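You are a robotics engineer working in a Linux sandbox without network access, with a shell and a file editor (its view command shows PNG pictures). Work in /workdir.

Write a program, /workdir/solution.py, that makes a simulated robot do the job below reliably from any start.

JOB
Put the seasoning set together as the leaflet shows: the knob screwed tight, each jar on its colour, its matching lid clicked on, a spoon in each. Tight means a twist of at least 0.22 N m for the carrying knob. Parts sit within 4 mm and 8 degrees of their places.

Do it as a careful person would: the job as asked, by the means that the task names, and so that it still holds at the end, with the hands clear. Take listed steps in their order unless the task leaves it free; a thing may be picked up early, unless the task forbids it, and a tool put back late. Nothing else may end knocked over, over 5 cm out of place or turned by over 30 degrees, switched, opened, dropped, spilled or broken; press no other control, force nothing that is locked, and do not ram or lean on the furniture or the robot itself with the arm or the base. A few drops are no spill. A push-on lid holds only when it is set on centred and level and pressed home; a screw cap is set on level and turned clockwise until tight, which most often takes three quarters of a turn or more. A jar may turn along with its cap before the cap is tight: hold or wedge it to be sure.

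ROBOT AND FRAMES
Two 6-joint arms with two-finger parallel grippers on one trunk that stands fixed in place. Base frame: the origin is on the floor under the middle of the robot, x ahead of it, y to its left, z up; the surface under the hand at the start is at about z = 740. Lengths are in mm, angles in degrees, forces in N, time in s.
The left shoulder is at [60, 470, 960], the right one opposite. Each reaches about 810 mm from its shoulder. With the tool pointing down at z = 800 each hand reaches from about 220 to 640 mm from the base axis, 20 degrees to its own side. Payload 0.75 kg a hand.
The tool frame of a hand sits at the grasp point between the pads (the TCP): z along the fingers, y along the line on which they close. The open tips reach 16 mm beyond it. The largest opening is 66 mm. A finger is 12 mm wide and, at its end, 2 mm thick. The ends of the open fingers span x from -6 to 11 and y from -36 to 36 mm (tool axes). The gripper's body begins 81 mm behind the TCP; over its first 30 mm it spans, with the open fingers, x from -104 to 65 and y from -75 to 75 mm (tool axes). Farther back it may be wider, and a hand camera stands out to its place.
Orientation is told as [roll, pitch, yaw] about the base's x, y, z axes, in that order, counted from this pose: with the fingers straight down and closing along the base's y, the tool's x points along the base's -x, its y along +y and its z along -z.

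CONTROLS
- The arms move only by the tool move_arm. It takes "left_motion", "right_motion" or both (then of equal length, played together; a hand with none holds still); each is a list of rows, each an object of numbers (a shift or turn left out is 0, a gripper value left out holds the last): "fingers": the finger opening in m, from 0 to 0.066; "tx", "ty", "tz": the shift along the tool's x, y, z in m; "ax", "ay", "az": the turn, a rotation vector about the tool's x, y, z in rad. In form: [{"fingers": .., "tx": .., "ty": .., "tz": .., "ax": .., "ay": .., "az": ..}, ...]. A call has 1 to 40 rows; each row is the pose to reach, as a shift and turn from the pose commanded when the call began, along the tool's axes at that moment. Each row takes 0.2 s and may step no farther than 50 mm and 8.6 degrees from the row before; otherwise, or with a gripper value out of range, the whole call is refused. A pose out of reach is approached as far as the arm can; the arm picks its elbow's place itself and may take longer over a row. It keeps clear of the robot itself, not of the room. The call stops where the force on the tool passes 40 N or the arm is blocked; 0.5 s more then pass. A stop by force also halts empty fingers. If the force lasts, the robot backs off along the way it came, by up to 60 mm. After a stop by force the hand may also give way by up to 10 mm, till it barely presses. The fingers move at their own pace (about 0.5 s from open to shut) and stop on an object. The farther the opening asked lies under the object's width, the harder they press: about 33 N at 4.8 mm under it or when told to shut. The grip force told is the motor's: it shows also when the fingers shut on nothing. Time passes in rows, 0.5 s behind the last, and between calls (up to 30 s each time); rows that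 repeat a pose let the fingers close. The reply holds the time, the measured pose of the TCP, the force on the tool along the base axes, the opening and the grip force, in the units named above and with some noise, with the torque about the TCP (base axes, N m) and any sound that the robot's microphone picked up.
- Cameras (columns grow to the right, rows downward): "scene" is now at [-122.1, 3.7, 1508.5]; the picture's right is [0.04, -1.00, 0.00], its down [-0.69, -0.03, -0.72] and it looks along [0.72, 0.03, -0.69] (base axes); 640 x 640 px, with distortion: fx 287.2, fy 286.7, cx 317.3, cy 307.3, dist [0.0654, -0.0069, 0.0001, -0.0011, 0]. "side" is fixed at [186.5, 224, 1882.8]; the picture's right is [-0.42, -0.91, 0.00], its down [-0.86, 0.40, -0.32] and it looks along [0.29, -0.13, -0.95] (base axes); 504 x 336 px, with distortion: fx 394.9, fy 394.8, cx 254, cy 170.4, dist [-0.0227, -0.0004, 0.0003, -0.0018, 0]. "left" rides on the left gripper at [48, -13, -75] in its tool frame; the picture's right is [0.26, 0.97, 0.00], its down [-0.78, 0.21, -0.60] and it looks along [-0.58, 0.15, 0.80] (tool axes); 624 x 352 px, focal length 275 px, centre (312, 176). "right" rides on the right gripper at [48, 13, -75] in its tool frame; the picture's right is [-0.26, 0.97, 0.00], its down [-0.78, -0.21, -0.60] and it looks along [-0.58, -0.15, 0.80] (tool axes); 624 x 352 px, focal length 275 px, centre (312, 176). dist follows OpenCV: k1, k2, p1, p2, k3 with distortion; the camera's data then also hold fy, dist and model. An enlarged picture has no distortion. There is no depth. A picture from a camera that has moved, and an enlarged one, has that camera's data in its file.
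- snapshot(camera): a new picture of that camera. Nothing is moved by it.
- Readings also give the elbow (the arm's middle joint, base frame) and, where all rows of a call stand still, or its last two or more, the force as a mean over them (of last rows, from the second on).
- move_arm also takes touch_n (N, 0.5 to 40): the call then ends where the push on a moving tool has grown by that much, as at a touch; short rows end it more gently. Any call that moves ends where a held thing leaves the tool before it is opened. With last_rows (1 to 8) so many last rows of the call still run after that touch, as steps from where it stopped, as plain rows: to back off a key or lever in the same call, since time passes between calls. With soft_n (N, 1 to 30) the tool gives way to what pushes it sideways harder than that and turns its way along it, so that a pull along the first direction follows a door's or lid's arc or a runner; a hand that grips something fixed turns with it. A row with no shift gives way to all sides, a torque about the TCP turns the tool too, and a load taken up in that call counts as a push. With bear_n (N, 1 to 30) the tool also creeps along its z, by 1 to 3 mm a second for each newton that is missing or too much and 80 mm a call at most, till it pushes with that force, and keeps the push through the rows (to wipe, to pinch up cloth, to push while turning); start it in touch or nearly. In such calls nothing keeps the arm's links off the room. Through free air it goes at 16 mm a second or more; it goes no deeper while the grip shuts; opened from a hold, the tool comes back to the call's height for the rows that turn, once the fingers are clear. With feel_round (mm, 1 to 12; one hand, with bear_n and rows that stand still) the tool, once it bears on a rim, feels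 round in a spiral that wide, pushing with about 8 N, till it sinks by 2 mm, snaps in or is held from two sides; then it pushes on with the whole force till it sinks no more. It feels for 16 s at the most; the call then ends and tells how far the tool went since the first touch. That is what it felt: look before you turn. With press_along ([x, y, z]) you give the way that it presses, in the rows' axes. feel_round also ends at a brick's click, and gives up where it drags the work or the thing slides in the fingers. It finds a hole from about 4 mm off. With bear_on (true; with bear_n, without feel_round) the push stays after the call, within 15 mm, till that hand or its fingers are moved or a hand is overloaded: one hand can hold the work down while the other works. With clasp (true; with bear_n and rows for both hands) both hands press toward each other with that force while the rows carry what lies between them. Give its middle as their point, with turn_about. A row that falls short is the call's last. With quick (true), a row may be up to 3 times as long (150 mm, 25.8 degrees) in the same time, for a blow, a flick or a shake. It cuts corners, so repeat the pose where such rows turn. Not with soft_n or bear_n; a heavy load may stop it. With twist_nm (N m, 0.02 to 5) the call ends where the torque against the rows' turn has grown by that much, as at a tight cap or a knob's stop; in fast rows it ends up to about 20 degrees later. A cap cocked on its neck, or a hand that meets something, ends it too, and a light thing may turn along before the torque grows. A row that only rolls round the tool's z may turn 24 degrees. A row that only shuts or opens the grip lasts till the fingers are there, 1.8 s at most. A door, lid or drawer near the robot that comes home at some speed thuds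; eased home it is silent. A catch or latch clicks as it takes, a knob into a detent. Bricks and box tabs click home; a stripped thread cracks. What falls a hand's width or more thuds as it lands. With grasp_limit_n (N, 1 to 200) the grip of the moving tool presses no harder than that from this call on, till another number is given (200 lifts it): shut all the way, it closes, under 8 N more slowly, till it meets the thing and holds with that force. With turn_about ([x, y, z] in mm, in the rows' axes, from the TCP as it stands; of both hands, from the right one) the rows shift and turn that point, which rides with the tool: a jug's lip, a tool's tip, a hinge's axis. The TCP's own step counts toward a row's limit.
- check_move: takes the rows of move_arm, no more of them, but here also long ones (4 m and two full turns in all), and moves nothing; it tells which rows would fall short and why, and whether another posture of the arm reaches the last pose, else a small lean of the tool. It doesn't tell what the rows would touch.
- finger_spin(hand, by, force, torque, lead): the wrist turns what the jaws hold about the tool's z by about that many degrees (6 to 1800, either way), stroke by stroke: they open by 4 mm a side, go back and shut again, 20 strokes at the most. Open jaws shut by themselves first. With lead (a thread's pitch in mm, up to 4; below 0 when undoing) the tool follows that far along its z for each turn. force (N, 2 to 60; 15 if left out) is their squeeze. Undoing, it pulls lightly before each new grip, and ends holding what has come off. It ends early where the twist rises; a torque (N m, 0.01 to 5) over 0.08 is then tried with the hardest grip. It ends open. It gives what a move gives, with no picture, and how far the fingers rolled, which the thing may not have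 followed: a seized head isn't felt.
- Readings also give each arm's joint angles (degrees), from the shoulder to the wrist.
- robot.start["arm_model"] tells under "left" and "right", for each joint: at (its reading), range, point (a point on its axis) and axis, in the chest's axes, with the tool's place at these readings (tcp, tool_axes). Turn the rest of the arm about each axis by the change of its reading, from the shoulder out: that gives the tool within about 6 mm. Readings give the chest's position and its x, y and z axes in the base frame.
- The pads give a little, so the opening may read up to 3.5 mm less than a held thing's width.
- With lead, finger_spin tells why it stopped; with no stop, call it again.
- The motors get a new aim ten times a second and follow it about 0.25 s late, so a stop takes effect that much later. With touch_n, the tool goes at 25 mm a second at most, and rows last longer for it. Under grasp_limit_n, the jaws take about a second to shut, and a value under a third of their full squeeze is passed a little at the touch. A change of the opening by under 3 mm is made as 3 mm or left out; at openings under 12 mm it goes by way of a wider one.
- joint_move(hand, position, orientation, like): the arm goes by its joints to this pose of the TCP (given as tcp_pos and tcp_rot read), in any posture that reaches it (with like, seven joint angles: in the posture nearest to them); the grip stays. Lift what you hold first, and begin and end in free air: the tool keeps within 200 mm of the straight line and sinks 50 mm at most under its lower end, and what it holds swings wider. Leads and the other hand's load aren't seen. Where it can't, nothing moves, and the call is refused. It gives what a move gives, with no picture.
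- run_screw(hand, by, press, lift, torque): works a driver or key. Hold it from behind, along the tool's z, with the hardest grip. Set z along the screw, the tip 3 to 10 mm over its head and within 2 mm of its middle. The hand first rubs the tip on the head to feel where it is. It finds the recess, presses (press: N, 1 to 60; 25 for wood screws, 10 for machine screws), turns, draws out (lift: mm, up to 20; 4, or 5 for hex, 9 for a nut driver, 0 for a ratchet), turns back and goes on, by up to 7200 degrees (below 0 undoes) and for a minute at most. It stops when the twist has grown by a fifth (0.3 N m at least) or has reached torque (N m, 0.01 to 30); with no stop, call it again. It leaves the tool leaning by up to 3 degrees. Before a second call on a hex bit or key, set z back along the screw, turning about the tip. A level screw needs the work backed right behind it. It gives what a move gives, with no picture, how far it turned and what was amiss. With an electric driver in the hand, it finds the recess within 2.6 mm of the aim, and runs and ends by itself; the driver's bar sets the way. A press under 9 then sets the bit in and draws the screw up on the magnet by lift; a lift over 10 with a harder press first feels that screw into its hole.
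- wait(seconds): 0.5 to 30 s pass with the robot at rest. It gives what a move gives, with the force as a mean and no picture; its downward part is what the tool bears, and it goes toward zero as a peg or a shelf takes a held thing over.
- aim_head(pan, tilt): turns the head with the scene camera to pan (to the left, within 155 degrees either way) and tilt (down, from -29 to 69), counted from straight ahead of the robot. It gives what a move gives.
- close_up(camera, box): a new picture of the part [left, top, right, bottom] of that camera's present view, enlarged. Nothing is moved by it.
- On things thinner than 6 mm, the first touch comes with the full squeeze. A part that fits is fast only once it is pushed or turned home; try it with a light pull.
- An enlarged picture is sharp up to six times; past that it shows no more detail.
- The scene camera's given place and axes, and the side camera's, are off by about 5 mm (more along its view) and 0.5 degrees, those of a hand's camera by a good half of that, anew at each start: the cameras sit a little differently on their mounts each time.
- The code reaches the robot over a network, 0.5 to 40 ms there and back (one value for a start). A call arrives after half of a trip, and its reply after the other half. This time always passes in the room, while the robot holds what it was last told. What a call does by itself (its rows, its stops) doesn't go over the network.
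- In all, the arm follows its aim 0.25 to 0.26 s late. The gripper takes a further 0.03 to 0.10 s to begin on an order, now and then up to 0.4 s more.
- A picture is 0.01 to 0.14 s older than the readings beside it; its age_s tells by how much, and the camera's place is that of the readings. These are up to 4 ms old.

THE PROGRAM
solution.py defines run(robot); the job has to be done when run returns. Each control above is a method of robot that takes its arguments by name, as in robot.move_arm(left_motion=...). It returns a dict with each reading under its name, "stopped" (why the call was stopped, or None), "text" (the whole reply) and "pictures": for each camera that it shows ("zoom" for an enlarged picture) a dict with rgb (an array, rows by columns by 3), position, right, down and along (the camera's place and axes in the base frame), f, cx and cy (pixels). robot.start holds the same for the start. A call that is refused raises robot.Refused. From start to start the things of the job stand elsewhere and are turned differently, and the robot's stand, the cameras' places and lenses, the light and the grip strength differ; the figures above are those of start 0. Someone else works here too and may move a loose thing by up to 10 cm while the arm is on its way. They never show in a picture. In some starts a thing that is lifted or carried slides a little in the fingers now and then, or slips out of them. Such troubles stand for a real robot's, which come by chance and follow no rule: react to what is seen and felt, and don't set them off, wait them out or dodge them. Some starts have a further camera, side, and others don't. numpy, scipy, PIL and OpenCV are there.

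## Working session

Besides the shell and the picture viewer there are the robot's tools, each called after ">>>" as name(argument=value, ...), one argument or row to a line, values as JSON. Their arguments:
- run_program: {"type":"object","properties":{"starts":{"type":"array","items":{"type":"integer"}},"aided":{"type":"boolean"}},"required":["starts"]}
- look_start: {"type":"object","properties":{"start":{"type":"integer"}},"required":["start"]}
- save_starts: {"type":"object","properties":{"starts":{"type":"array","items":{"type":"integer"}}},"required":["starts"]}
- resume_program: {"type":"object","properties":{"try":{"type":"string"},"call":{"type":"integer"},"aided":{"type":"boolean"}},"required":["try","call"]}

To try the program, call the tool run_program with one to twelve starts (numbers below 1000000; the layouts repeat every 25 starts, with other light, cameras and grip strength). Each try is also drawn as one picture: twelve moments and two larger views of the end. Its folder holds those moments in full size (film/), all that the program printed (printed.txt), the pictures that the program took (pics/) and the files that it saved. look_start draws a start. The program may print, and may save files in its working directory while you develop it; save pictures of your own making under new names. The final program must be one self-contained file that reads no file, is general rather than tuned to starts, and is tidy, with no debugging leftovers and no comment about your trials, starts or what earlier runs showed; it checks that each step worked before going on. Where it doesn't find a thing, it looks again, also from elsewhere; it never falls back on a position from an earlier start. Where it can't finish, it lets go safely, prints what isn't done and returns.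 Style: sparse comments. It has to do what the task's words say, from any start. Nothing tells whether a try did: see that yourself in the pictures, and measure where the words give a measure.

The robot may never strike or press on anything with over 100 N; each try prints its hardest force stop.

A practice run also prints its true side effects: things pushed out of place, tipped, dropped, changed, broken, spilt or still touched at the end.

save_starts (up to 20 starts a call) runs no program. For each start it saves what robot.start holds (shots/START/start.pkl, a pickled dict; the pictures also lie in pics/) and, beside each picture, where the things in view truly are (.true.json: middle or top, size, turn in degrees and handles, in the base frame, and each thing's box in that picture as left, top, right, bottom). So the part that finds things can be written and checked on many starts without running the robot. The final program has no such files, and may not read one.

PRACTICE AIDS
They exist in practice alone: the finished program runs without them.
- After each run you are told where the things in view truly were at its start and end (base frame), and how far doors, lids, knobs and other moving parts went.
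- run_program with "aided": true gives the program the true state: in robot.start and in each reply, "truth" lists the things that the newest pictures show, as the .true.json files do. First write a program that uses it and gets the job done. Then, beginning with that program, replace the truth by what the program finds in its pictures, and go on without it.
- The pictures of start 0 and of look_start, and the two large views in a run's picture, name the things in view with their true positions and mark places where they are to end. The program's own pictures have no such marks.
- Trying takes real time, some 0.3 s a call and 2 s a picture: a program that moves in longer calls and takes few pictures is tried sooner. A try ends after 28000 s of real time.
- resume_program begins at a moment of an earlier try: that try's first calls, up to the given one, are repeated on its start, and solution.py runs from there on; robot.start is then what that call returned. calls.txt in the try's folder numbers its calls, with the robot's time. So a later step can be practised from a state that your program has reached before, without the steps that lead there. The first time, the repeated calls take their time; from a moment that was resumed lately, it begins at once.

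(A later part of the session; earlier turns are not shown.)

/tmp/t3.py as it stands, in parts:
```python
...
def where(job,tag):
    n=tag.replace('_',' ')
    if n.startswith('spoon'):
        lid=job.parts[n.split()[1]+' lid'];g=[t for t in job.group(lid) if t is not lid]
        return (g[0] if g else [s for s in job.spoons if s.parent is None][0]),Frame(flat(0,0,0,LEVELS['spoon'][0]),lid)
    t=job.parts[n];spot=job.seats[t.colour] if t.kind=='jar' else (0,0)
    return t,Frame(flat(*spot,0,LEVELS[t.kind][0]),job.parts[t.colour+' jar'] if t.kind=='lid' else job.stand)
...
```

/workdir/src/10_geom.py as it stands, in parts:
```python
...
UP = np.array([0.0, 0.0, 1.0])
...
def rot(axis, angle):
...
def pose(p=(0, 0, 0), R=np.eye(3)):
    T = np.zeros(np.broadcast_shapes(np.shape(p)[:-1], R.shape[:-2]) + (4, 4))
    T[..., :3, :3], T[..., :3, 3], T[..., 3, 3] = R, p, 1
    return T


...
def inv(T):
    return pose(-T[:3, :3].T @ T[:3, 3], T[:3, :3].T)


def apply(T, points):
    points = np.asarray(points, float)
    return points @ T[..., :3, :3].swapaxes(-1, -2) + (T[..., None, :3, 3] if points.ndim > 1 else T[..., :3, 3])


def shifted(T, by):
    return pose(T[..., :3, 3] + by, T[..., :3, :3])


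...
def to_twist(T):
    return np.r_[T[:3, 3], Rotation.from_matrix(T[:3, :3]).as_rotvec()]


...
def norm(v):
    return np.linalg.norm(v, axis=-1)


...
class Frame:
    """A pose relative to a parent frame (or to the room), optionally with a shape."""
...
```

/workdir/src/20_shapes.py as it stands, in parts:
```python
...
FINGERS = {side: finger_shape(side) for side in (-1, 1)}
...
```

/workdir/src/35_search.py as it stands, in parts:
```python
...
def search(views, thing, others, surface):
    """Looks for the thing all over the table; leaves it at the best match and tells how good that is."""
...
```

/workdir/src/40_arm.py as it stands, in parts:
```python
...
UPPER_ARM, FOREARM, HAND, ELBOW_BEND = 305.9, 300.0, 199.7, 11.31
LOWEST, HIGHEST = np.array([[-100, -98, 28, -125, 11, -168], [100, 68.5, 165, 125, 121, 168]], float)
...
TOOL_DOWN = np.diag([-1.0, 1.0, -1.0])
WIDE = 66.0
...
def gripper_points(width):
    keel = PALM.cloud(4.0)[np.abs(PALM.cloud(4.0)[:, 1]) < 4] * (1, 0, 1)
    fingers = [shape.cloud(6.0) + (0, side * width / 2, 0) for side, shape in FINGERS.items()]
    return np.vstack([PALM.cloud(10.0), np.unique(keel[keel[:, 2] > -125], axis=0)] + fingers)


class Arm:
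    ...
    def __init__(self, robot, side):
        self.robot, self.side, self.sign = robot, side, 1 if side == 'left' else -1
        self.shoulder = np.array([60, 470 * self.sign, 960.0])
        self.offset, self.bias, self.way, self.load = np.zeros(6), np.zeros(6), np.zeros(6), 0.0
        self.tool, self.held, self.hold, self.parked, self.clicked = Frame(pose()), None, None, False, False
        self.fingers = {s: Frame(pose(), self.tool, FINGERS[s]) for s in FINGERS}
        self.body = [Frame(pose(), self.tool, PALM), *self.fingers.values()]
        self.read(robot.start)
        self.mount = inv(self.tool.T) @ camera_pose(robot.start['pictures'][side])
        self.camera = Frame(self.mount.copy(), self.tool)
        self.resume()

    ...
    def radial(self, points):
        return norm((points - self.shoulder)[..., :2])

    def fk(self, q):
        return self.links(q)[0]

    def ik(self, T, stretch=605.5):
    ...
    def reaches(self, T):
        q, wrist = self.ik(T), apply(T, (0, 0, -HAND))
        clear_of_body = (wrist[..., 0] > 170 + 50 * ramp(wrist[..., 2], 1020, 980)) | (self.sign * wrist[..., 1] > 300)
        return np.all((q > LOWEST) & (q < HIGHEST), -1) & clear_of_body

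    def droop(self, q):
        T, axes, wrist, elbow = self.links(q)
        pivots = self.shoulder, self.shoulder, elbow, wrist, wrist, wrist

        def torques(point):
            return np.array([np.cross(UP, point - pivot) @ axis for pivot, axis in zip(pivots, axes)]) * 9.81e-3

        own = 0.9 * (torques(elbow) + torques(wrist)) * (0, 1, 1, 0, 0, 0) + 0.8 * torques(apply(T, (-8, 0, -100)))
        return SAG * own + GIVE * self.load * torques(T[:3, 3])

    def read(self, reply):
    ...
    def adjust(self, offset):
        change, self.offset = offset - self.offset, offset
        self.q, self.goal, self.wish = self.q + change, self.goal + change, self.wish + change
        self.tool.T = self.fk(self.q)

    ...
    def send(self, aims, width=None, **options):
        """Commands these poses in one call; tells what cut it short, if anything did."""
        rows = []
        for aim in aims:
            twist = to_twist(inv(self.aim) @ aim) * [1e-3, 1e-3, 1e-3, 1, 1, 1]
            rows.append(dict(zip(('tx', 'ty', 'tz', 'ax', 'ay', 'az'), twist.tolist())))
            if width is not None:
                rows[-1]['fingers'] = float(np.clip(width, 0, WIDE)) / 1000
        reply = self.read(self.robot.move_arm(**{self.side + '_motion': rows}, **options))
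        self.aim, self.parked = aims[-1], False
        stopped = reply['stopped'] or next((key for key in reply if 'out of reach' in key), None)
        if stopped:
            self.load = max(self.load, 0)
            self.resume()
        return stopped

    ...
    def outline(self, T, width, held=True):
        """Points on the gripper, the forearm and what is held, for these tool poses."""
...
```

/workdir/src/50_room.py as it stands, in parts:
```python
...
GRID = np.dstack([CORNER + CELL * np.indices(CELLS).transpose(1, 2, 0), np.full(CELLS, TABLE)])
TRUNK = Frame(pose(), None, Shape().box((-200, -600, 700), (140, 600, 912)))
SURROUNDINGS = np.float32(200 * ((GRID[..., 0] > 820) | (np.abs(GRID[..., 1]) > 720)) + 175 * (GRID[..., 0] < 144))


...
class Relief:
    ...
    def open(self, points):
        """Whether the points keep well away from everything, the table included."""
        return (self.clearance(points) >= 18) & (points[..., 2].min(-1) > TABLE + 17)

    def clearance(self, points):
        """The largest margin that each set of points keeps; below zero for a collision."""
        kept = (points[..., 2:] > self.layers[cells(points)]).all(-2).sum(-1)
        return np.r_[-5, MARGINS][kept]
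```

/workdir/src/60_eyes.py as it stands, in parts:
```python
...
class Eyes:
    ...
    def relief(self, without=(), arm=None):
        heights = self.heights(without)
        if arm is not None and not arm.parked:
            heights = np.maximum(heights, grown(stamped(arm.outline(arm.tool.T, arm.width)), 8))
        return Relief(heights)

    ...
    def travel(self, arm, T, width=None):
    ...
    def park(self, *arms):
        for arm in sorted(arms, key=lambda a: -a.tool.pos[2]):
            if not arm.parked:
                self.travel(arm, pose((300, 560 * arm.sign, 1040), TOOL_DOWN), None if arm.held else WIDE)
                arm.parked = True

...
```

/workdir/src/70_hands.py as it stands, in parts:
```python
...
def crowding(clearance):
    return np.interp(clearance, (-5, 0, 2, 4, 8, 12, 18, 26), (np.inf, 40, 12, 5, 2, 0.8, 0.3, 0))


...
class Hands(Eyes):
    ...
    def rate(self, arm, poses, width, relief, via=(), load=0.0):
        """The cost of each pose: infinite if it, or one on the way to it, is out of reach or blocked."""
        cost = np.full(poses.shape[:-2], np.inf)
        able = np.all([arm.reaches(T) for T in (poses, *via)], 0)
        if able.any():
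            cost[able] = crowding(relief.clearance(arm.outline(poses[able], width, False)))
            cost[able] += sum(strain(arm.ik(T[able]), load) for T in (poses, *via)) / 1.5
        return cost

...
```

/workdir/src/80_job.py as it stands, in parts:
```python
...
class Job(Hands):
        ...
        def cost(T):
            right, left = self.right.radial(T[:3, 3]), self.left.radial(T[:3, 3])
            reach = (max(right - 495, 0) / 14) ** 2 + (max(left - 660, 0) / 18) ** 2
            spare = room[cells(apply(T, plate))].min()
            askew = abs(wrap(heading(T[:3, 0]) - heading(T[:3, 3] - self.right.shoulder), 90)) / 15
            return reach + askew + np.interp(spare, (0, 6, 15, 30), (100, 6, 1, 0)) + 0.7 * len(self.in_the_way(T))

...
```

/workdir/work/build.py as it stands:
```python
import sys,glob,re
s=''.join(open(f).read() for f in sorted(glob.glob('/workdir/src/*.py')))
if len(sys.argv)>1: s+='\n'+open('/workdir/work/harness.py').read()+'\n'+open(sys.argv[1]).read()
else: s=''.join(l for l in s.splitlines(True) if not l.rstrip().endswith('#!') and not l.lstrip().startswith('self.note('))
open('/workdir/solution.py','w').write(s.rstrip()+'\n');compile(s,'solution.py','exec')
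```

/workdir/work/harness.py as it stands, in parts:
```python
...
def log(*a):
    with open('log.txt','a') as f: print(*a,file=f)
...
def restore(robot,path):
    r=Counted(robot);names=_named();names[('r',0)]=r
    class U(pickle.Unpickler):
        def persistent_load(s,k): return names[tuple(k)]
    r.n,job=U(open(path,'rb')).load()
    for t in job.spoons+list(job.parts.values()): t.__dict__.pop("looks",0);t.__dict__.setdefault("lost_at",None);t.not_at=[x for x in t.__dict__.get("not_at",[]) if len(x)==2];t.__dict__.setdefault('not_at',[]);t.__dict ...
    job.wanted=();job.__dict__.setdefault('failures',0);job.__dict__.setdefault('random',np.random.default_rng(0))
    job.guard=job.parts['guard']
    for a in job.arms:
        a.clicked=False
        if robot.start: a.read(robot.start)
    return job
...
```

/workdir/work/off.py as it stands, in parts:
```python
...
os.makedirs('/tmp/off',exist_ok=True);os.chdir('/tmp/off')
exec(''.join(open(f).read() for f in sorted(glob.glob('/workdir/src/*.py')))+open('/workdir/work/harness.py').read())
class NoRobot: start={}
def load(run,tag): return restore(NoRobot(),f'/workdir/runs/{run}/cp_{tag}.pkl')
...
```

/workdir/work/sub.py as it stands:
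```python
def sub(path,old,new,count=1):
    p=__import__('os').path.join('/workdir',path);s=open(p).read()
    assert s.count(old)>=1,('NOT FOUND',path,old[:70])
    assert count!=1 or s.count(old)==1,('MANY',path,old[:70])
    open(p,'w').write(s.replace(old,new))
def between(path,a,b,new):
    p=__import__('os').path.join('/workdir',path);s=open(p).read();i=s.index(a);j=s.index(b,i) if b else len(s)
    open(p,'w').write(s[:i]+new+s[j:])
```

```bash
cd /workdir && cat > work/e19.py <<'EOF'
def experiment(robot):
    job=restore(robot,'/workdir/runs/046_start81/cp_rec1.pkl');arm=job.right
    job.park(*job.arms)
    arm.adjust(np.zeros(6))
    job.travel(arm,pose((330,-200,1000),TOOL_DOWN),WIDE)
    rng=np.random.default_rng(1);out=[]
    while len(out)<700:
        R=rot(2,rng.uniform(0,360))@rot(1,180-rng.uniform(-45,45))@rot(2,rng.choice([0,0,rng.uniform(-180,180)]))
        T=pose((rng.uniform(170,290),rng.uniform(-450,100),rng.uniform(750,800)),R)
        q=arm.ik(T);top=shifted(T,160*UP);qt=arm.ik(top)
        if not (np.all((q>LOWEST)&(q<HIGHEST)) and np.all((qt>LOWEST)&(qt<HIGHEST))) or norm(arm.fk(q)[:3,3]-T[:3,3])>1: continue
        aims=list(arm.fk(np.linspace(arm.goal,qt,7)[1:]))+[shifted(T,h*UP) for h in (120,80,60,40,20,0)]
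        rows=[dict(zip(('tx','ty','tz','ax','ay','az'),(to_twist(inv(arm.aim)@a)*[1e-3,1e-3,1e-3,1,1,1]).tolist())) for a in aims]
        try: r=robot.check_move(right_motion=rows)
        except robot.Refused as e:
            r={'text':'REF '+str(e)}
        out.append((T,r['text']))
        if len(out)<12: print(T[:3,3].round(),list(r),r['text'][:330])
    pickle.dump(out,open('chk.pkl','wb'))
EOF
python3 work/build.py work/e19.py
```

```text
(no output)
```

>>> resume_program(
  try="046_start81",
  call=456,
  aided=true,
)

```text
start 81: the program ran to its end; ended at 735 s after 2 calls; force stops 0; side effects: none; picture: runs/047_start81/film.png
truly, at the start (base frame, mm): seasoning stand base middle [386.0, 18.0, 815.0], turned -99.0 degrees; short spacer middle [302.0, 465.0, 751.0], turned -164.0 degrees; jar guard middle [434.0, 224.0, 754.0], turned -92.0 degrees; long spacer middle [262.0, -26.0, 775.0], turned -119.0 degrees; red spoon jar middle [563.0, -55.0, 775.0], turned -53.0 degrees; stopper spoon middle [618.0, 374.0, 756.0], turned 32.0 degrees; yellow spoon jar middle [359.0, -125.0, 775.0], turned -168.0 degrees; stopper spoon middle [400.0, 481.0, 755.0], turned -115.0 degrees; green spoon jar middle [210.0, -210.0, 775.0], turned -173.0 degrees; stopper spoon middle [578.0, 267.0, 756.0], turned -161.0 degrees; blue spoon jar middle [422.0, -259.0, 775.0], turned -114.0 degrees; stopper spoon middle [489.0, 466.0, 756.0], turned 81.0 degrees; carrying knob middle [510.0, -130.0, 756.0], turned 150.0 degrees; red jar lid middle [307.0, -264.0, 747.0], turned -65.0 degrees; yellow jar lid middle [394.0, -354.0, 747.0], turned -2.0 degrees; green jar lid middle [295.0, -383.0, 747.0], turned -95.0 degrees
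truly, at the end (base frame, mm): seasoning stand base middle [373.0, -107.0, 815.0], turned -136.0 degrees; short spacer middle [373.0, -108.0, 769.0], turned 66.0 degrees; jar guard middle [374.0, -108.0, 794.0], turned 134.0 degrees; long spacer middle [373.0, -108.0, 843.0], turned 170.0 degrees; red spoon jar middle [373.0, -48.0, 788.0], turned -129.0 degrees; stopper spoon middle [618.0, 374.0, 756.0], turned 32.0 degrees; yellow spoon jar middle [312.0, -107.0, 788.0], turned 176.0 degrees; stopper spoon middle [400.0, 481.0, 755.0], turned -115.0 degrees; green spoon jar middle [210.0, -210.0, 775.0], turned -173.0 degrees; stopper spoon middle [578.0, 267.0, 756.0], turned -161.0 degrees; blue spoon jar middle [422.0, -259.0, 775.0], turned -114.0 degrees; stopper spoon middle [489.0, 466.0, 756.0], turned 81.0 degrees; carrying knob middle [373.0, -107.0, 894.0], turned 60.0 degrees; red jar lid middle [307.0, -264.0, 747.0], turned -65.0 degrees; yellow jar lid middle [394.0, -354.0, 747.0], turned -2.0 degrees; green jar lid middle [295.0, -383.0, 747.0], turned -95.0 degrees
FAR 457 right [ 5.  2. 40.] [  45.   -2.  129.   25.   54. -105.] 
follow:906 <travel:1160 <park:1172 <experiment:2423 <run:2383 Mishap('the right arm did not get through: it fell short')
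```

>>> resume_program(
  try="046_start81",
  call=455,
  aided=true,
)

```text
start 81: the program ran to its end; ended at 750 s after 704 calls; force stops 0; side effects: none; picture: runs/048_start81/film.png
truly, at the start (base frame, mm): seasoning stand base middle [386.0, 18.0, 815.0], turned -99.0 degrees; short spacer middle [302.0, 465.0, 751.0], turned -164.0 degrees; jar guard middle [434.0, 224.0, 754.0], turned -92.0 degrees; long spacer middle [262.0, -26.0, 775.0], turned -119.0 degrees; red spoon jar middle [563.0, -55.0, 775.0], turned -53.0 degrees; stopper spoon middle [618.0, 374.0, 756.0], turned 32.0 degrees; yellow spoon jar middle [359.0, -125.0, 775.0], turned -168.0 degrees; stopper spoon middle [400.0, 481.0, 755.0], turned -115.0 degrees; green spoon jar middle [210.0, -210.0, 775.0], turned -173.0 degrees; stopper spoon middle [578.0, 267.0, 756.0], turned -161.0 degrees; blue spoon jar middle [422.0, -259.0, 775.0], turned -114.0 degrees; stopper spoon middle [489.0, 466.0, 756.0], turned 81.0 degrees; carrying knob middle [510.0, -130.0, 756.0], turned 150.0 degrees; red jar lid middle [307.0, -264.0, 747.0], turned -65.0 degrees; yellow jar lid middle [394.0, -354.0, 747.0], turned -2.0 degrees; green jar lid middle [295.0, -383.0, 747.0], turned -95.0 degrees
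truly, at the end (base frame, mm): seasoning stand base middle [373.0, -107.0, 815.0], turned -136.0 degrees; short spacer middle [373.0, -108.0, 769.0], turned 66.0 degrees; jar guard middle [374.0, -108.0, 794.0], turned 134.0 degrees; long spacer middle [373.0, -108.0, 843.0], turned 170.0 degrees; red spoon jar middle [373.0, -48.0, 788.0], turned -129.0 degrees; stopper spoon middle [618.0, 374.0, 756.0], turned 32.0 degrees; yellow spoon jar middle [312.0, -107.0, 788.0], turned 176.0 degrees; stopper spoon middle [400.0, 481.0, 755.0], turned -115.0 degrees; green spoon jar middle [210.0, -210.0, 775.0], turned -173.0 degrees; stopper spoon middle [578.0, 267.0, 756.0], turned -161.0 degrees; blue spoon jar middle [422.0, -259.0, 775.0], turned -114.0 degrees; stopper spoon middle [489.0, 466.0, 756.0], turned 81.0 degrees; carrying knob middle [373.0, -107.0, 894.0], turned 60.0 degrees; red jar lid middle [307.0, -264.0, 747.0], turned -65.0 degrees; yellow jar lid middle [394.0, -354.0, 747.0], turned -2.0 degrees; green jar lid middle [295.0, -383.0, 747.0], turned -95.0 degrees
[ 207. -217.  791.] ['stopped', 'text', 'right hand would fall short', 'truth', 'pictures'] right hand would fall short: row 11, 12 (row 11: the arm would meet the robot's body; short by 19.0 mm and 0.0 degrees; no clear posture reaches the last pose from here; it does with the tool turned by [-16.0, 23.0, 12.0] degrees about the base axes)
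[ 260. -154.  766.] ['stopped', 'text', 'every row is in reach', 'truth', 'pictures'] every row is in reach
[ 218. -338.  763.] ['stopped', 'text', 'right hand would fall short', 'truth', 'pictures'] right hand would fall short: row 9, 10, 11, 12 (row 9: the arm would meet the robot's body; short by 13.0 mm and 0.0 degrees; no clear posture reaches the last pose from here; it does with the tool turned by [-15.0, 25.0, 9.0] degrees about the base axes)
[288.  79. 786.] ['stopped', 'text', 'every row is in reach', 'truth', 'pictures'] every row is in reach
[ 175. -159.  773.] ['stopped', 'text', 'right hand would fall short', 'truth', 'pictures'] right hand would fall short: row 9, 10, 11, 12 (row 9: the arm would meet the robot's body; short by 17.0 mm and 0.0 degrees; no clear posture reaches the last pose from here)
[201.  12. 775.] ['stopped', 'text', 'right hand would fall short', 'truth', 'pictures'] right hand would fall short: row 9, 10, 11, 12 (row 9: the arm would meet the robot's body; short by 6.0 mm and 0.0 degrees; no clear posture reaches the last pose from here)
[268. -74. 789.] ['stopped', 'text', 'right hand would fall short', 'truth', 'pictures'] right hand would fall short: row 6, 7, 8, 9, 10, 11, 12 (row 6: joint 6 at its end (1 is at the shoulder); short by 6.0 mm and 58.0 degrees; another posture of the arm reaches the last pose)
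[273.  24. 794.] ['stopped', 'text', 'every row is in reach', 'truth', 'pictures'] every row is in reach
[247. -54. 792.] ['stopped', 'text', 'every row is in reach', 'truth', 'pictures'] every row is in reach
[ 286. -367.  774.] ['stopped', 'text', 'every row is in reach', 'truth', 'pictures'] every row is in reach
[173. -80. 796.] ['stopped', 'text', 'right hand would fall short', 'truth', 'pictures'] right hand would fall short: row 10, 11, 12 (row 10: the arm would meet the robot's body; short by 15.0 mm and 0.0 degrees; no clear posture reaches the last pose from here)
```

```bash
cd /workdir && cat > /tmp/a2.py <<'EOF'
exec(open('/workdir/work/off.py').read())
import re
job=load('046_start81','rec1');arm=job.right
out=pickle.load(open('/workdir/runs/048_start81/chk.pkl','rb'))
H={7:120,8:80,9:60,10:40,11:20,12:0,6:160}
P=[];L=[];kinds=collections.Counter()
for T,t in out:
    if 'every row' in t: kinds['ok']+=1;P+=[shifted(T,h*UP) for h in (0,40)];L+=[0,0];continue
    m=re.search(r'\(row (\d+): ([^;]*);',t)
    if not m: kinds[t[:60]]+=1;continue
    kinds[m[2]]+=1
    r=int(m[1])
    if 'body' in m[2] and r>=7:
        s=float(re.search(r'short by ([\d.]+)',t)[1])
        P+=[shifted(T,H[r]*UP),shifted(T,H[r-1]*UP),T];L+=[1,0,1]
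print(kinds)
P=np.array(P);L=np.array(L)
old=~arm.reaches(P)
print('old: missed',((L==1)&~old).sum(),'false',((L==0)&old).sum(),'of',L.sum(),(L==0).sum())
def dist(P,pts,X,Z):
    p=apply(P,pts);d=np.stack([p[...,0]-X,p[...,2]-Z],-1)
    return norm(np.maximum(d,0))+np.minimum(d.max(-1),0)
from scipy.optimize import minimize,differential_evolution
def model(x,P):
    pts=np.array([(x[0],s*x[1],x[2]) for s in (-1,0,1)]+[(0,0,-HAND),(0,0,-150),(x[5],0,x[6])])
    return (dist(P,pts,140,900)-np.array([x[3]]*3+[x[4],x[8],x[7]])).min(-1)
def loss(x): return np.logaddexp(0,model(x,P)*np.where(L,1,-1)/3).sum()
r=differential_evolution(loss,[(-30,30),(30,110),(-130,-60),(0,90),(0,120),(-130,130),(-150,-60),(-30,60),(0,100)],seed=0,maxiter=120,tol=1e-3)
d=model(r.x,P);print(r.x.round(),r.fun,'missed',((L==1)&(d>0)).sum(),'false',((L==0)&(d<0)).sum(),'worst',np.sort(d[L==1])[-8:].round(),np.sort(d[L==0])[:8].round())
for i in np.argsort(-d*(L==1))[:8]: print(P[i][:3,3].round(),P[i][:3,2].round(2),P[i][:3,0].round(2),arm.ik(P[i]).round(),d[i].round())
pickle.dump((P,L),open('/tmp/PL.pkl','wb'))
EOF
python3 /tmp/a2.py
```

```text
Counter({"the arm would meet the robot's body": 347, 'ok': 272, 'joint 6 at its end (1 is at the shoulder)': 81})
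old: missed 409 false 131 of 694 891
[   8.   59.  -92.   47.   17. -130. -150.   -8.   58.] 1544.8699582744748 missed 168 false 175 worst [41. 43. 43. 45. 51. 52. 52. 52.] [-45. -43. -43. -42. -37. -36. -33. -33.]
[200. -55. 838.] [-0.6   0.11 -0.79] [-0.78  0.15  0.61] [56. 36. 89. 36. 75. 51.] 52.0
[ 202. -315.  765.] [-0.57  0.23 -0.78] [ 0.73 -0.29 -0.62] [  23.   25.  136.   33.   53. -164.] 52.0
[ 202. -315.  825.] [-0.57  0.23 -0.78] [ 0.73 -0.29 -0.62] [  23.   13.  136.   29.   63. -156.] 52.0
[200. -55. 778.] [-0.6   0.11 -0.79] [-0.78  0.15  0.61] [56. 43. 89. 37. 69. 47.] 51.0
[ 207. -217.  811.] [-0.65 -0.05 -0.76] [-0.53  0.75  0.4 ] [ 43.  28. 113.  25.  74.  76.] 45.0
[ 175. -400.  880.] [-0.49  0.08 -0.87] [-0.86  0.14  0.5 ] [ 14. -10. 145.  12.  73.  17.] 43.0
[ 207. -217.  791.] [-0.65 -0.05 -0.76] [-0.53  0.75  0.4 ] [ 43.  31. 113.  26.  71.  75.] 43.0
[ 198. -164.  817.] [-0.54 -0.16 -0.83] [-0.81  0.39  0.44] [ 54.  30. 104.  20.  75.  64.] 41.0
```

```bash
cd /workdir && cat > /tmp/a3.py <<'EOF'
exec(open('/workdir/work/off.py').read())
job=load('046_start81','rec1');arm=job.right
P,L=pickle.load(open('/tmp/PL.pkl','rb'))
from scipy.optimize import differential_evolution
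def dist(P,pts,X,Z):
    p=apply(P,pts);d=np.stack([p[...,0]-X,p[...,2]-Z],-1)
    return norm(np.maximum(d,0))+np.minimum(d.max(-1),0)
def model(x,P):
    pts=np.array([(x[0],s*x[1],x[2]) for s in (-1,0,1)]+[(0,0,-HAND),(0,0,-150),(x[5],0,x[6])]+[(0,s*x[9],x[10]) for s in (-1,1)])
    return (dist(P,pts,x[12],x[13])-np.array([x[3]]*3+[x[4],x[8],x[7]]+[x[11]]*2)).min(-1)
def loss(x): return np.logaddexp(0,model(x,P)*np.where(L,1,-1)/3).sum()
r=differential_evolution(loss,[(-30,30),(30,110),(-130,-60),(0,90),(0,120),(-130,130),(-150,-60),(-30,60),(0,100),(0,60),(-50,16),(0,60),(120,200),(840,930)],seed=0,maxiter=200,tol=1e-3)
d=model(r.x,P);print(r.x.round(),r.fun,'missed',((L==1)&(d>0)).sum(),'false',((L==0)&(d<0)).sum(),'worst',np.sort(d[L==1])[-8:].round(),np.sort(d[L==0])[:8].round())
for i in list(np.argsort(-d*(L==1))[:8])+list(np.argsort(d*(L==0))[:8]): print(L[i],P[i][:3,3].round(),P[i][:3,2].round(2),P[i][:3,0].round(2),arm.ik(P[i]).round(),d[i].round())
import matplotlib
EOF
python3 /tmp/a3.py 2>&1 | head -30
```

```text
[   1.   30.  -69.   40.   70.  -69. -135.   45.   31.   29.   -4.   15.  179.  840.] 344.2267976212438 missed 63 false 63 worst [10. 19. 25. 25. 29. 35. 46. 50.] [-10.  -9.  -8.  -6.  -6.  -6.  -6.  -6.]
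1 [ 181. -390.  902.] [-0.43  0.5  -0.75] [-0.49  0.57  0.66] [ -6. -12. 147.  28.  78.  30.] 50.0
1 [ 191. -432.  898.] [ 0.14 -0.54 -0.83] [ 0.21 -0.8   0.56] [ 55. -20. 152. -26.  74. -37.] 46.0
1 [ 182. -414.  887.] [-0.4   0.54 -0.74] [-0.1  -0.83 -0.55] [ -14.   -8.  148.   26.   76. -120.] 35.0
1 [ 175. -400.  880.] [-0.49  0.08 -0.87] [-0.86  0.14  0.5 ] [ 14. -10. 145.  12.  73.  17.] 29.0
1 [ 264. -439.  818.] [ 0.32 -0.18 -0.93] [ 0.82 -0.45  0.36] [ 25. -10. 160. -47.  24. -83.] 25.0
1 [ 213. -431.  863.] [ 0.03  0.59 -0.81] [0.7  0.57 0.43] [-28. -13. 157.  38.  60.  81.] 25.0
1 [ 223. -434.  839.] [-0.04  0.54 -0.84] [0.86 0.44 0.25] [-23.  -6. 155.  37.  53.  98.] 19.0
1 [ 233. -445.  831.] [ 0.04  0.47 -0.88] [-0.07 -0.88 -0.47] [ -22.   -7.  156.   38.   47. -138.] 10.0
0 [ 212. -294.  770.] [-0.03  0.13 -0.99] [-0.99  0.1   0.04] [ 44.   9. 149.  20.  19.  31.] -10.0
0 [ 264. -166.  815.] [ 0.62 -0.2  -0.76] [-0.55  0.58 -0.6 ] [ 77.  24. 120. -53.  54. 156.] -9.0
0 [231.  35. 771.] [ 0.21 -0.05 -0.98] [ 0.95 -0.23  0.21] [ 76.  50.  69. -14.  62. -84.] -8.0
0 [234. -15. 770.] [ 0.14 -0.24 -0.96] [ 0.9  -0.37  0.22] [ 74.  49.  72. -12.  71. -77.] -6.0
0 [ 243. -308.  772.] [ 0.    0.19 -0.98] [0.02 0.98 0.19] [ 34.   9. 149.  30.  18.  97.] -6.0
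0 [ 193. -323.  831.] [-0.3   0.06 -0.95] [ 0.93 -0.19 -0.31] [  35.   -1.  144.   17.   51. -146.] -6.0
0 [ 236. -248.  812.] [ 0.4  -0.24 -0.88] [-0.76  0.45 -0.47] [ 71.  12. 135. -39.  46. 133.] -6.0
0 [239.  53. 817.] [ 0.57  0.33 -0.76] [-0.78 -0.09 -0.62] [ 82.  38.  92. -58.  38. 114.] -6.0
Traceback (most recent call last):
  File "/tmp/a3.py", line 15, in <module>
    import matplotlib
ModuleNotFoundError: No module named 'matplotlib'
```

```bash
cd /workdir && cat > /tmp/a4.py <<'EOF'
exec(open('/workdir/work/off.py').read())
job=load('046_start81','rec1');arm=job.right
P,L=pickle.load(open('/tmp/PL.pkl','rb'))
k=P[:,1,3]>-350;P,L=P[k],L[k]
from scipy.optimize import differential_evolution
def box(p,X,Z):
    d=np.stack([p[...,0]-X,p[...,2]-Z],-1)
    return norm(np.maximum(d,0))+np.minimum(d.max(-1),0)
def go(model,bounds,name):
    def loss(x): return np.logaddexp(0,model(x)*np.where(L,1,-1)/2).sum()
    r=differential_evolution(loss,bounds,seed=0,maxiter=150,tol=1e-3,polish=False)
    d=model(r.x);print(name,r.x.round(),round(r.fun),'missed',((L==1)&(d>0)).sum(),'false',((L==0)&(d<0)).sum(),'worst',np.sort(d[L==1])[-6:].round(),np.sort(d[L==0])[:6].round(),flush=True)
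    return d
# hull of the real gripper
G=gripper_points(66);G=G[ConvexHull(G).vertices];pg=apply(P,G)
go(lambda x:np.minimum(box(pg,x[0],x[1]),box(pg,x[2],x[3])).min(-1)-x[4],[(100,170),(850,950),(140,220),(700,900),(0,30)],'real')
# corners: finger tips, rail ends, keel, wrist as points
def m2(x):
    pts=np.array([(0,s*x[0],x[1]) for s in (-1,1)]+[(0,s*x[2],x[3]) for s in (-1,1)]+[(x[4],0,x[5]),(x[6],0,x[7])])
    return box(apply(P,pts),x[8],x[9]).min(-1)-x[10]
go(m2,[(0,60),(-30,30),(0,90),(-120,-40),(-130,0),(-160,-60),(0,100),(-160,-60),(100,220),(780,930),(0,60)],'points')
def m3(x):
    pts=np.array([(0,s*x[0],x[1]) for s in (-1,1)]+[(0,s*x[2],x[3]) for s in (-1,1)]+[(x[4],0,x[5]),(x[6],0,x[7])])
    p=apply(P,pts)
    return np.minimum(box(p,x[8],x[9]),box(p,x[11],x[12])).min(-1)-x[10]
go(m3,[(0,60),(-30,30),(0,90),(-120,-40),(-130,0),(-160,-60),(0,100),(-160,-60),(100,220),(780,930),(0,40),(100,220),(780,930)],'points2')
EOF
timeout 550 python3 /tmp/a4.py 2>&1 | head -30
```

```text
real [100. 850. 182. 834.   0.] 276 missed 52 false 60 worst [5. 6. 6. 6. 7. 8.] [-19. -13. -13. -11.  -9.  -9.]
points [  24.  -12.   48.  -53.  -89. -117.   36.  -87.  169.  827.   34.] 232 missed 50 false 52 worst [5. 5. 6. 6. 8. 8.] [-9. -8. -8. -8. -8. -7.]
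points2 [  26.  -14.   52.  -67.  -85. -117.   35.  -85.  190.  826.   16.  180.  848.] 225 missed 48 false 57 worst [5. 5. 6. 6. 7. 8.] [-7. -7. -6. -6. -6. -5.]
```

```bash
cd /workdir && cat > /tmp/a5.py <<'EOF'
exec(open('/workdir/work/off.py').read())
job=load('046_start81','rec1');arm=job.right
P,L=pickle.load(open('/tmp/PL.pkl','rb'))
from scipy.optimize import differential_evolution
def box(a,b):
    d=np.stack([a,b],-1)
    return norm(np.maximum(d,0))+np.minimum(d.max(-1),0)
G=gripper_points(66)[::5];pg=apply(P,G);rad=arm.radial(pg)
d0=box(pg[...,0]-182,pg[...,2]-834).min(-1)
for i in np.argsort(-d0*L)[:22]:
    low=pg[i][:,2]<1000
    print(P[i][:3,3].round(),P[i][:3,2].round(2),P[i][:3,0].round(2),arm.ik(P[i]).round(),d0[i].round(),[round(float(np.min(rad[i][pg[i][:,2]<z],initial=999))) for z in (860,900,940,980,1020,1200)])
print()
for i in np.argsort(rad.min(1)+1000*L)[:12]:
    print(P[i][:3,3].round(),P[i][:3,2].round(2),P[i][:3,0].round(2),arm.ik(P[i]).round(),d0[i].round(),[round(float(np.min(rad[i][pg[i][:,2]<z],initial=999))) for z in (860,900,940,980,1020,1200)])
EOF
timeout 550 python3 /tmp/a5.py 2>&1 | head -50
```

```text
[ 181. -390.  902.] [-0.43  0.5  -0.75] [-0.49  0.57  0.66] [ -6. -12. 147.  28.  78.  30.] 55.0 [999, 106, 100, 94, 91, 91]
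[ 191. -432.  898.] [ 0.14 -0.54 -0.83] [ 0.21 -0.8   0.56] [ 55. -20. 152. -26.  74. -37.] 55.0 [999, 96, 89, 74, 74, 74]
[ 182. -414.  887.] [-0.4   0.54 -0.74] [-0.1  -0.83 -0.55] [ -14.   -8.  148.   26.   76. -120.] 34.0 [159, 101, 89, 89, 89, 89]
[ 175. -400.  880.] [-0.49  0.08 -0.87] [-0.86  0.14  0.5 ] [ 14. -10. 145.  12.  73.  17.] 33.0 [999, 103, 103, 103, 103, 103]
[ 213. -431.  863.] [ 0.03  0.59 -0.81] [0.7  0.57 0.43] [-28. -13. 157.  38.  60.  81.] 30.0 [166, 88, 88, 86, 86, 86]
[ 264. -439.  818.] [ 0.32 -0.18 -0.93] [ 0.82 -0.45  0.36] [ 25. -10. 160. -47.  24. -83.] 29.0 [136, 104, 102, 102, 102, 102]
[ 223. -434.  839.] [-0.04  0.54 -0.84] [0.86 0.44 0.25] [-23.  -6. 155.  37.  53.  98.] 22.0 [148, 87, 74, 74, 74, 74]
[ 210. -381.  854.] [ 0.6  -0.25 -0.76] [ 0.7  -0.29  0.65] [ 78. -13. 163. -53.  53. -37.] 15.0 [122, 91, 80, 80, 80, 80]
[ 188. -352.  859.] [ 0.62 -0.28 -0.73] [ 0.67 -0.3   0.68] [ 89.  -7. 157. -47.  60. -32.] 15.0 [135, 101, 91, 91, 91, 91]
[ 179. -364.  859.] [ 0.06 -0.05 -1.  ] [ 0.81 -0.58  0.08] [ 47. -24. 156.  -6.  48. -93.] 11.0 [118, 104, 87, 87, 87, 87]
[ 247. -424.  820.] [ 0.27 -0.34 -0.9 ] [ 0.56 -0.7   0.44] [ 41.  -5. 157. -45.  38. -50.] 10.0 [121, 110, 110, 110, 110, 110]
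[ 181. -374.  857.] [-0.   -0.03 -1.  ] [-0.08 -1.    0.03] [ 40. -23. 156.  -1.  48. -44.] 9.0 [127, 104, 95, 95, 95, 95]
[ 254. -441.  807.] [ 0.24 -0.33 -0.91] [ 0.55 -0.73  0.41] [ 33.  -2. 158. -49.  33. -50.] 8.0 [121, 113, 113, 113, 113, 113]
[ 216. -357.  847.] [-0.05  0.52 -0.85] [0.37 0.8  0.47] [  3. -12. 158.  47.  46.  77.] 8.0 [161, 98, 98, 98, 98, 98]
[ 216. -428.  772.] [-0.15 -0.02 -0.99] [-0.98 -0.11  0.15] [ 14.   6. 154.   2.  28.   5.] 7.0 [111, 107, 107, 107, 107, 107]
[ 216. -428.  772.] [-0.15 -0.02 -0.99] [-0.98 -0.11  0.15] [ 14.   6. 154.   2.  28.   5.] 7.0 [111, 107, 107, 107, 107, 107]
[ 177. -342.  854.] [-0.37  0.57 -0.73] [-0.4   0.62  0.68] [  4.  -3. 154.  43.  61.  29.] 7.0 [121, 109, 93, 93, 93, 93]
[ 242. -326.  790.] [ 0.04  0.1  -0.99] [0.39 0.91 0.11] [ 35.   3. 150.   9.  22. 140.] 7.0 [177, 114, 112, 112, 112, 112]
[ 233. -445.  831.] [ 0.04  0.47 -0.88] [-0.07 -0.88 -0.47] [ -22.   -7.  156.   38.   47. -138.] 6.0 [119, 102, 102, 102, 102, 102]
[ 223. -434.  799.] [-0.04  0.54 -0.84] [0.86 0.44 0.25] [-23.   6. 156.  44.  44.  87.] 6.0 [87, 74, 74, 74, 74, 74]
[ 222. -448.  841.] [ 0.03  0.02 -1.  ] [0.02 1.   0.02] [  6. -20. 158.   2.  40.  96.] 5.0 [122, 101, 84, 84, 84, 84]
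[ 205. -191.  840.] [ 0.32  0.21 -0.92] [-0.77 -0.5  -0.39] [ 71.   1. 141. -36.  24.  69.] 5.0 [270, 223, 217, 217, 206, 206]

[ 208. -401.  890.] [ 0.06  0.58 -0.81] [0.08 0.81 0.58] [-19. -26. 159.  40.  63.  53.] 43.0 [999, 107, 84, 66, 66, 66]
[ 189. -446.  882.] [-0.06 -0.01 -1.  ] [-0.99 -0.13  0.06] [ 10. -32. 155.   0.  60.   3.] 33.0 [999, 121, 108, 69, 69, 69]
[ 223. -434.  859.] [-0.04  0.54 -0.84] [0.86 0.44 0.25] [-23. -11. 153.  34.  59. 102.] 36.0 [168, 133, 74, 74, 74, 74]
[ 191. -432.  938.] [ 0.14 -0.54 -0.83] [ 0.21 -0.8   0.56] [ 55. -27. 147. -25.  84. -42.] 95.0 [999, 999, 96, 89, 74, 74]
[ 210. -381.  894.] [ 0.6  -0.25 -0.76] [ 0.7  -0.29  0.65] [ 78. -25. 160. -46.  63. -51.] 53.0 [999, 122, 91, 80, 80, 80]
[ 201. -406.  839.] [-0.04  0.01 -1.  ] [ 0.95 -0.31 -0.04] [  22.  -18.  157.    2.   43. -141.] 2.0 [116, 100, 87, 81, 81, 81]
[ 222. -448.  881.] [ 0.03  0.02 -1.  ] [0.02 1.   0.02] [  6. -28. 153.   1.  53.  97.] 31.0 [999, 122, 101, 84, 84, 84]
[ 191. -409.  850.] [ 0.25 -0.49 -0.84] [0.96 0.02 0.28] [ 63. -10. 155. -31.  59. -92.] 5.0 [137, 99, 86, 86, 86, 86]
[ 213. -431.  903.] [ 0.03  0.59 -0.81] [0.7  0.57 0.43] [-28. -23. 153.  34.  70.  89.] 70.0 [999, 166, 88, 88, 86, 86]
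[ 179. -364.  879.] [ 0.06 -0.05 -1.  ] [ 0.81 -0.58  0.08] [ 47. -28. 154.  -6.  54. -94.] 31.0 [999, 111, 96, 87, 87, 87]
[ 220. -406.  873.] [ 0.09  0.27 -0.96] [0.3  0.91 0.28] [  4. -29. 157.  21.  47.  99.] 25.0 [148, 120, 99, 88, 88, 88]
[ 182. -414.  927.] [-0.4   0.54 -0.74] [-0.1  -0.83 -0.55] [ -14.  -16.  145.   25.   86. -116.] 68.0 [999, 159, 101, 89, 89, 89]
```

```bash
cd /workdir && cat > /tmp/ed51.py <<'EOF'
import sys
sys.path.insert(0,'/workdir/work')
from sub import *
S='/workdir/src/'
sub(S+'50_room.py',"""SURROUNDINGS = np.float32(200 * ((GRID[..., 0] > 820) | (np.abs(GRID[..., 1]) > 720)) + 175 * (GRID[..., 0] < 144))
""","""# Heights to keep above: beyond the work area, round the shoulders, and over the robot's own body.
SURROUNDINGS = np.float32(np.select([(GRID[..., 0] > 820) | (np.abs(GRID[..., 1]) > 720),
                                     norm(np.abs(GRID[..., :2]) - (60, 470)) < 112,
                                     GRID[..., 0] < 144, GRID[..., 0] < 184], [200, 185, 175, 98]))
""")
sub(S+'40_arm.py',"""        self.fingers = {s: Frame(pose(), self.tool, FINGERS[s]) for s in FINGERS}
""","""        self.fingers, self.unreached = {s: Frame(pose(), self.tool, FINGERS[s]) for s in FINGERS}, []
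""")
sub(S+'40_arm.py',"""    def droop(self, q):
""","""    def balks(self, T):
        \"\"\"How often the arm has stopped short of poses like these.\"\"\"
        marks = (0, 0, 0), (60, 0, -100), (-60, 0, -100)
        return sum(norm(apply(T, marks) - apply(aim, marks)).max(-1) < 50 for aim in self.unreached)

    def droop(self, q):
""")
sub(S+'40_arm.py',"""        stopped = reply['stopped'] or next((key for key in reply if 'out of reach' in key), None)
        if stopped:
""","""        short = next((key for key in reply if 'out of reach' in key), None)
        if short:
            self.unreached.append(self.aim)
        stopped = reply['stopped'] or short
        if stopped:
""")
sub(S+'70_hands.py',"""            cost[able] = crowding(relief.clearance(arm.outline(poses[able], width, False)))
""","""            cost[able] = crowding(relief.clearance(arm.outline(poses[able], width, False))) + 8 * arm.balks(poses[able])
""")
sub('/workdir/work/harness.py',"""        a.clicked=False
""","""        a.clicked=False;a.__dict__.setdefault('unreached',[])
""")
EOF
python3 /tmp/ed51.py; sed -n '/== green_lid/,/== blue_lid/p' runs/046_start83/log.txt | cut -c1-200; sed -n '/== blue_jar/,/== red_lid/p' runs/046_start82/log.txt | cut -c1-200 | head -30
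```

```text
== green_lid call 563 t=881.7 real=818 incalls=699
[563] fetch blue lid ('right', 7.2, array([-0.07, -0.16, -0.98]))
[566] sight blue lid 0.72 [0.3 0.1 0.5]
[568] sight blue lid 0.81 [-0.2  0.2  0.2]
[571] gripped blue lid 50.9 [ 0.  -0.9  0.2]
[573] hold blue lid 0.9 [ 0.1  0.3  0.1  0.2 -0.2 -0. ] [1.08 0.91]
[576] hold blue lid 0.85 [-0.1 -0.1  0.4 -0.3  0.1  0. ] [1.02 0.84]
[576] watch 0.72 0.72 22
[579] measure blue lid 0.31 0.7 0.18 0.73 0.9 0.59 0.71 0.85 0.79 0.83 0.76 0.85 [ 1.5 -0.8 -1.1  0.9 -0.4  0.3]
[579] measure blue lid 0.43 0.73 0.79 0.71 0.67 0.59 0.67 0.8 0.73 0.62 0.45 0.82 [ 1.5 -0.8 -1.1  0.9 -0.4  0.3]
[580] stage 16 [ 0.1 -0.   1.6]
[581] stage 10 [ 0.6 -0.1  1.3]
[583] measure blue lid 0.36 0.72 0.73 0.92 0.57 0.69 0.81 0.76 0.86 0.68 0.87 [-0.5 -0.7  0.9  0.7 -0.4  0.2]
[583] measure blue lid 0.48 0.73 0.78 0.54 0.61 0.64 0.73 0.85 0.66 0.48 0.39 0.8 [-0.5 -0.7  0.9  0.7 -0.4  0.2]
[584] stage 5 [-0.7  0.5 -0.5]
[585] in [0.8 0.8 2.5]
[586] press 6 [1.  0.8 2.5] [-0.5, -0.4, 13.8] False
[587] press 11 [1.3 0.7 2.5] [2.9, 3.1, 20.5] False
[588] press 16 [1.2 0.5 2.4] [5.6, 5.7, 27.2] False
[589] press 20 [1.3 0.4 2.3] [8.7, 9.4, 32.3] False
** FAILED Mishap('the blue lid does not snap on')
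** recover
== rec1 call 590 t=928.8 real=860 incalls=737
[594] hold blue lid 0.91 [-0.1 -0.1 -0.  -0.3  0.1  0. ] [1.09 0.92]
[607] fetch blue lid ('right', 7.2, array([-0.09, -0.15, -0.98]))
[609] sight blue lid 0.73 [ 1.1 -0.   0.3]
[611] sight blue lid 0.78 [-0.5  0.2 -0. ]
[614] gripped blue lid 51.4 [0.4 0.1 0.9]
[616] hold blue lid 0.9 [ 0.4  0.6  0.7  0.3 -0.3  0. ] [1.08 0.9 ]
[619] hold blue lid 0.85 [-0.1 -0.   0.5 -0.4  0.2 -0. ] [1.03 0.85]
[619] watch 0.76 0.76 22
[622] measure blue lid 0.49 0.7 0.18 0.64 0.85 0.52 0.75 0.79 0.76 0.82 0.67 0.89 [ 2.2  0.  -1.4  1.  -0.1  0.3]
[622] measure blue lid 0.42 0.7 0.81 0.72 0.62 0.66 0.72 0.84 0.7 0.58 0.51 0.85 [ 2.2  0.  -1.4  1.  -0.1  0.3]
[623] stage 16 [0.4 0.1 2.1]
[624] stage 10 [ 0.5 -0.2  0.6]
[626] measure blue lid 0.31 0.71 0.73 0.89 0.7 0.67 0.85 0.82 0.88 0.71 0.89 [-0.1 -1.   0.8  0.5 -0.3  0.1]
[626] measure blue lid 0.47 0.73 0.81 0.52 0.56 0.64 0.74 0.89 0.65 0.34 0.39 0.82 [-0.1 -1.   0.8  0.5 -0.3  0.1]
[627] stage 5 [-0.6  0.3 -0.5]
[628] in [0.8 1.6 7.9]
[629] work [0.8 1.5 3.3]
[630] press 6 [0.5 0.9 2.5] [5.7, 5.6, 5.0] False
[631] press 11 [-0.   0.4  2.3] [3.9, 4.6, 9.6] False
[632] press 16 [0.1 0.3 2.2] [4.4, 2.9, 15.2] False
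[633] press 20 [-0.   0.1  2.2] [4.8, 5.1, 21.5] False
** FAILED Mishap('the blue lid does not snap on')
** recover
== rec2 call 634 t=999.4 real=931 incalls=802
[638] hold blue lid 0.83 [-0.1  0.2  0.8  1.7 -1.   0. ] [1.01 0.89]
[651] fetch blue lid ('right', 5.4, array([ 0.,  0., -1.]))
[653] sight blue lid 0.9 [ 0.8 -0.1 -0. ]
[655] sight blue lid 0.87 [-0.  -0.1 -0. ]
[658] gripped blue lid 50.9 [ 0.3 -0.8 -0.2]
[660] hold blue lid 0.97 [ 0.1 -0.4  0.5 -0.1 -0.   0. ] [1.15 0.97]
[663] hold blue lid 0.9 [-0.1 -0.   0.3 -0.   0.1 -0. ] [1.08 0.89]
[663] watch 0.73 0.73 20
[666] measure blue lid 0.48 0.78 0.6 0.75 0.87 0.63 0.75 0.57 0.74 0.79 0.64 0.89 [-0.2 -0.4 -2.   0.7  0.4  0.1]
[666] measure blue lid 0.41 0.69 0.71 0.65 0.79 0.82 0.68 0.68 0.75 0.76 0.67 0.9 [-0.2 -0.4 -2.   0.7  0.4  0.1]
[667] stage 16 [ 0.  -0.2  0.3]
[668] stage 10 [-0.6 -1.7 -0.5]
[670] measure blue lid 0.34 0.75 0.66 0.7 0.84 0.64 0.75 0.74 0.71 0.83 0.7 0.91 [-0.1 -0.9  0.2  0.2  0.2 -0.1]
[670] measure blue lid 0.4 0.68 0.71 0.67 0.6 0.85 0.68 0.61 0.73 0.7 0.65 0.88 [-0.1 -0.9  0.2  0.2  0.2 -0.1]
[671] stage 5 [0.5 1.6 3.1]
[672] in [0.7 0.6 1.3]
[673] SOUND snap
[673] press 6 [0.6 1.  0.3] [-0.6, 0.0, 12.2] True
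[677] inspect blue lid 0.29 0.75 0.65 0.74 0.88 0.9 0.68 0.62 0.84 0.65 0.84 0.68 0.9 [ 0.  -1.3  2.2  0.   0.4 -0. ]
== blue_lid call 677 t=1069.8 real=994 incalls=859
== blue_jar call 527 t=868.2 real=823 incalls=689
[527] fetch red lid ('right', 6.9, array([-0.17, -0.02, -0.98]))
[530] sight red lid 0.63 [1.2 0.6 0.2]
[532] sight red lid 0.72 [-0.7 -0.2  0.1]
[535] gripped red lid 50.9 [-0.3 -0.3 -0.4]
[537] hold red lid 0.82 [ 0.3 -0.1  0.1  0.  -0.8 -0. ] [1.   0.81]
[540] hold red lid 0.8 [-0.1  0.1  0.4  0.   0.7 -0. ] [0.98 0.81]
[540] watch 0.73 0.73 20
[543] measure red lid 0.44 0.74 0.75 0.76 0.72 0.3 0.87 0.41 0.81 [ 0.3 -1.9 -3.2 -0.5 -0.6 -0.5]
[543] measure red lid 0.33 0.66 0.72 0.68 0.69 0.61 0.36 0.6 0.79 [ 0.3 -1.9 -3.2 -0.5 -0.6 -0.5]
[544] stage 16 [-0.9  0.7  2.2]
[545] stage 10 [0.7 0.5 1. ]
[547] measure red lid 0.3 0.7 0.68 0.72 0.75 0.28 0.91 0.5 0.8 [-1.2  2.7 -0.4 -0.7 -0.8  0.1]
[547] measure red lid 0.34 0.68 0.65 0.7 0.8 0.5 0.0 0.38 0.8 [-1.2  2.7 -0.4 -0.7 -0.8  0.1]
[548] stage 5 [2.4 0.1 1.5]
[549] in [-0.4  0.3  1.5]
[550] press 6 [0.1 0.7 1.6] [6.7, 7.1, 17.3] False
[551] press 11 [0.  0.4 1.5] [6.8, 6.8, 20.7] False
[552] press 16 [0.  0.1 1.4] [0.9, 2.7, 24.8] False
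[553] press 20 [ 0.  -0.1  1.4] [3.8, 3.1, 30.9] False
** FAILED Mishap('the red lid does not snap on')
** recover
== rec2 call 554 t=914.9 real=864 incalls=726
[558] hold red lid 0.82 [-0.9 -0.2 -5.2 -0.2  0.8 -0. ] [1.   0.87]
[571] fetch red lid ('right', 4.2, array([ 0., -0., -1.]))
[573] sight red lid 0.66 [0.6 0.8 0.2]
[575] sight red lid 0.8 [-0.8 -0.5  0.2]
[578] gripped red lid 51.0 [ 0.8 -0.7  0.7]
[580] hold red lid 0.93 [-0.2 -0.   0.4 -0.2 -0.3 -0. ] [1.11 0.93]
[583] hold red lid 0.88 [-0.1  0.1  0.3  0.1  0.1  0. ] [1.06 0.86]
```

```bash
cd /workdir && cat > /tmp/a6.py <<'EOF'
import re,glob,collections
import numpy as np
rows=[]
for f in sorted(glob.glob('/workdir/runs/04[0-6]*/log.txt')+glob.glob('/workdir/runs/039*/log.txt')):
    cur=None
    for l in open(f):
        m=re.search(r"fetch (\w+) lid \('right', ([\d.]+), array\(\[(.*)\]\)",l)
        if m:
            z=np.array([float(x) for x in m[3].split(',')]);cur=dict(run=f.split('/')[-2],c=m[1],cost=float(m[2]),tilt=round(np.degrees(np.arcsin(min(np.hypot(z[0],z[1]),1)))/10)*10,z=z,press=[])
        m=re.search(r"\[(\d+)\] press (\d+) \[(.*?)\] \[(.*?)\] (\w+)",l)
        if m and cur:
            if not cur['press']: rows.append(cur)
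            cur['press'].append((int(m[2]),float(m[3].split()[2]),m[5]=='True'));cur['n']=m[1]
st=collections.defaultdict(collections.Counter)
for r in rows:
    p=r['press'][-1];st[r['tilt']][p[0] if p[2] else 'fail']+=1
    if not p[2] or p[0]>=16: print(r['run'],r['n'],r['c'],r['cost'],r['z'],r['press'])
for k in sorted(st): print(k,dict(st[k]))
EOF
python3 /tmp/a6.py; ls runs/046_start83/n058* runs/046_start83/n062*
```

```text
041_start55 642 green 7.1 [-0.11 -0.14 -0.98] [(6, 3.2, False), (11, 3.1, False), (16, 2.6, False), (20, 2.3, False)]
042_start56 686 green 2.9 [-0.33 -0.09 -0.94] [(6, 0.9, False), (11, 0.4, False), (16, -0.4, True)]
042_start57 549 red 7.0 [ 0.02 -0.17 -0.98] [(6, 2.1, False), (11, 2.2, False), (16, 2.1, False), (20, 2.1, False)]
043_start62 625 blue 3.1 [-0.33 -0.09 -0.94] [(6, 1.6, False), (11, 1.1, False), (16, 0.4, True)]
043_start75 611 green 2.9 [ 0.33  0.09 -0.94] [(6, 5.2, False), (11, 4.5, False), (16, 2.4, False), (20, 2.3, False)]
044_start102 620 red 3.9 [ 0.24  0.24 -0.94] [(6, 2.3, False), (11, 1.1, False), (16, -0.9, True)]
044_start84 615 green 3.2 [-0.34  0.04 -0.94] [(6, 0.9, False), (11, 0.7, False), (16, -0.0, True)]
046_start82 553 red 6.9 [-0.17 -0.02 -0.98] [(6, 1.6, False), (11, 1.5, False), (16, 1.4, False), (20, 1.4, False)]
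046_start83 589 blue 7.2 [-0.07 -0.16 -0.98] [(6, 2.5, False), (11, 2.5, False), (16, 2.4, False), (20, 2.3, False)]
046_start83 633 blue 7.2 [-0.09 -0.15 -0.98] [(6, 2.5, False), (11, 2.3, False), (16, 2.2, False), (20, 2.2, False)]
0 {11: 12, 6: 21}
10 {6: 35, 11: 13, 'fail': 5}
20 {11: 8, 6: 22, 16: 4, 'fail': 1}
30 {6: 9, 11: 4}
runs/046_start83/n0583_5.jpg
runs/046_start83/n0583_6.jpg
runs/046_start83/n0622_2.jpg
runs/046_start83/n0622_3.jpg
runs/046_start83/n0626_4.jpg
runs/046_start83/n0626_5.jpg
```

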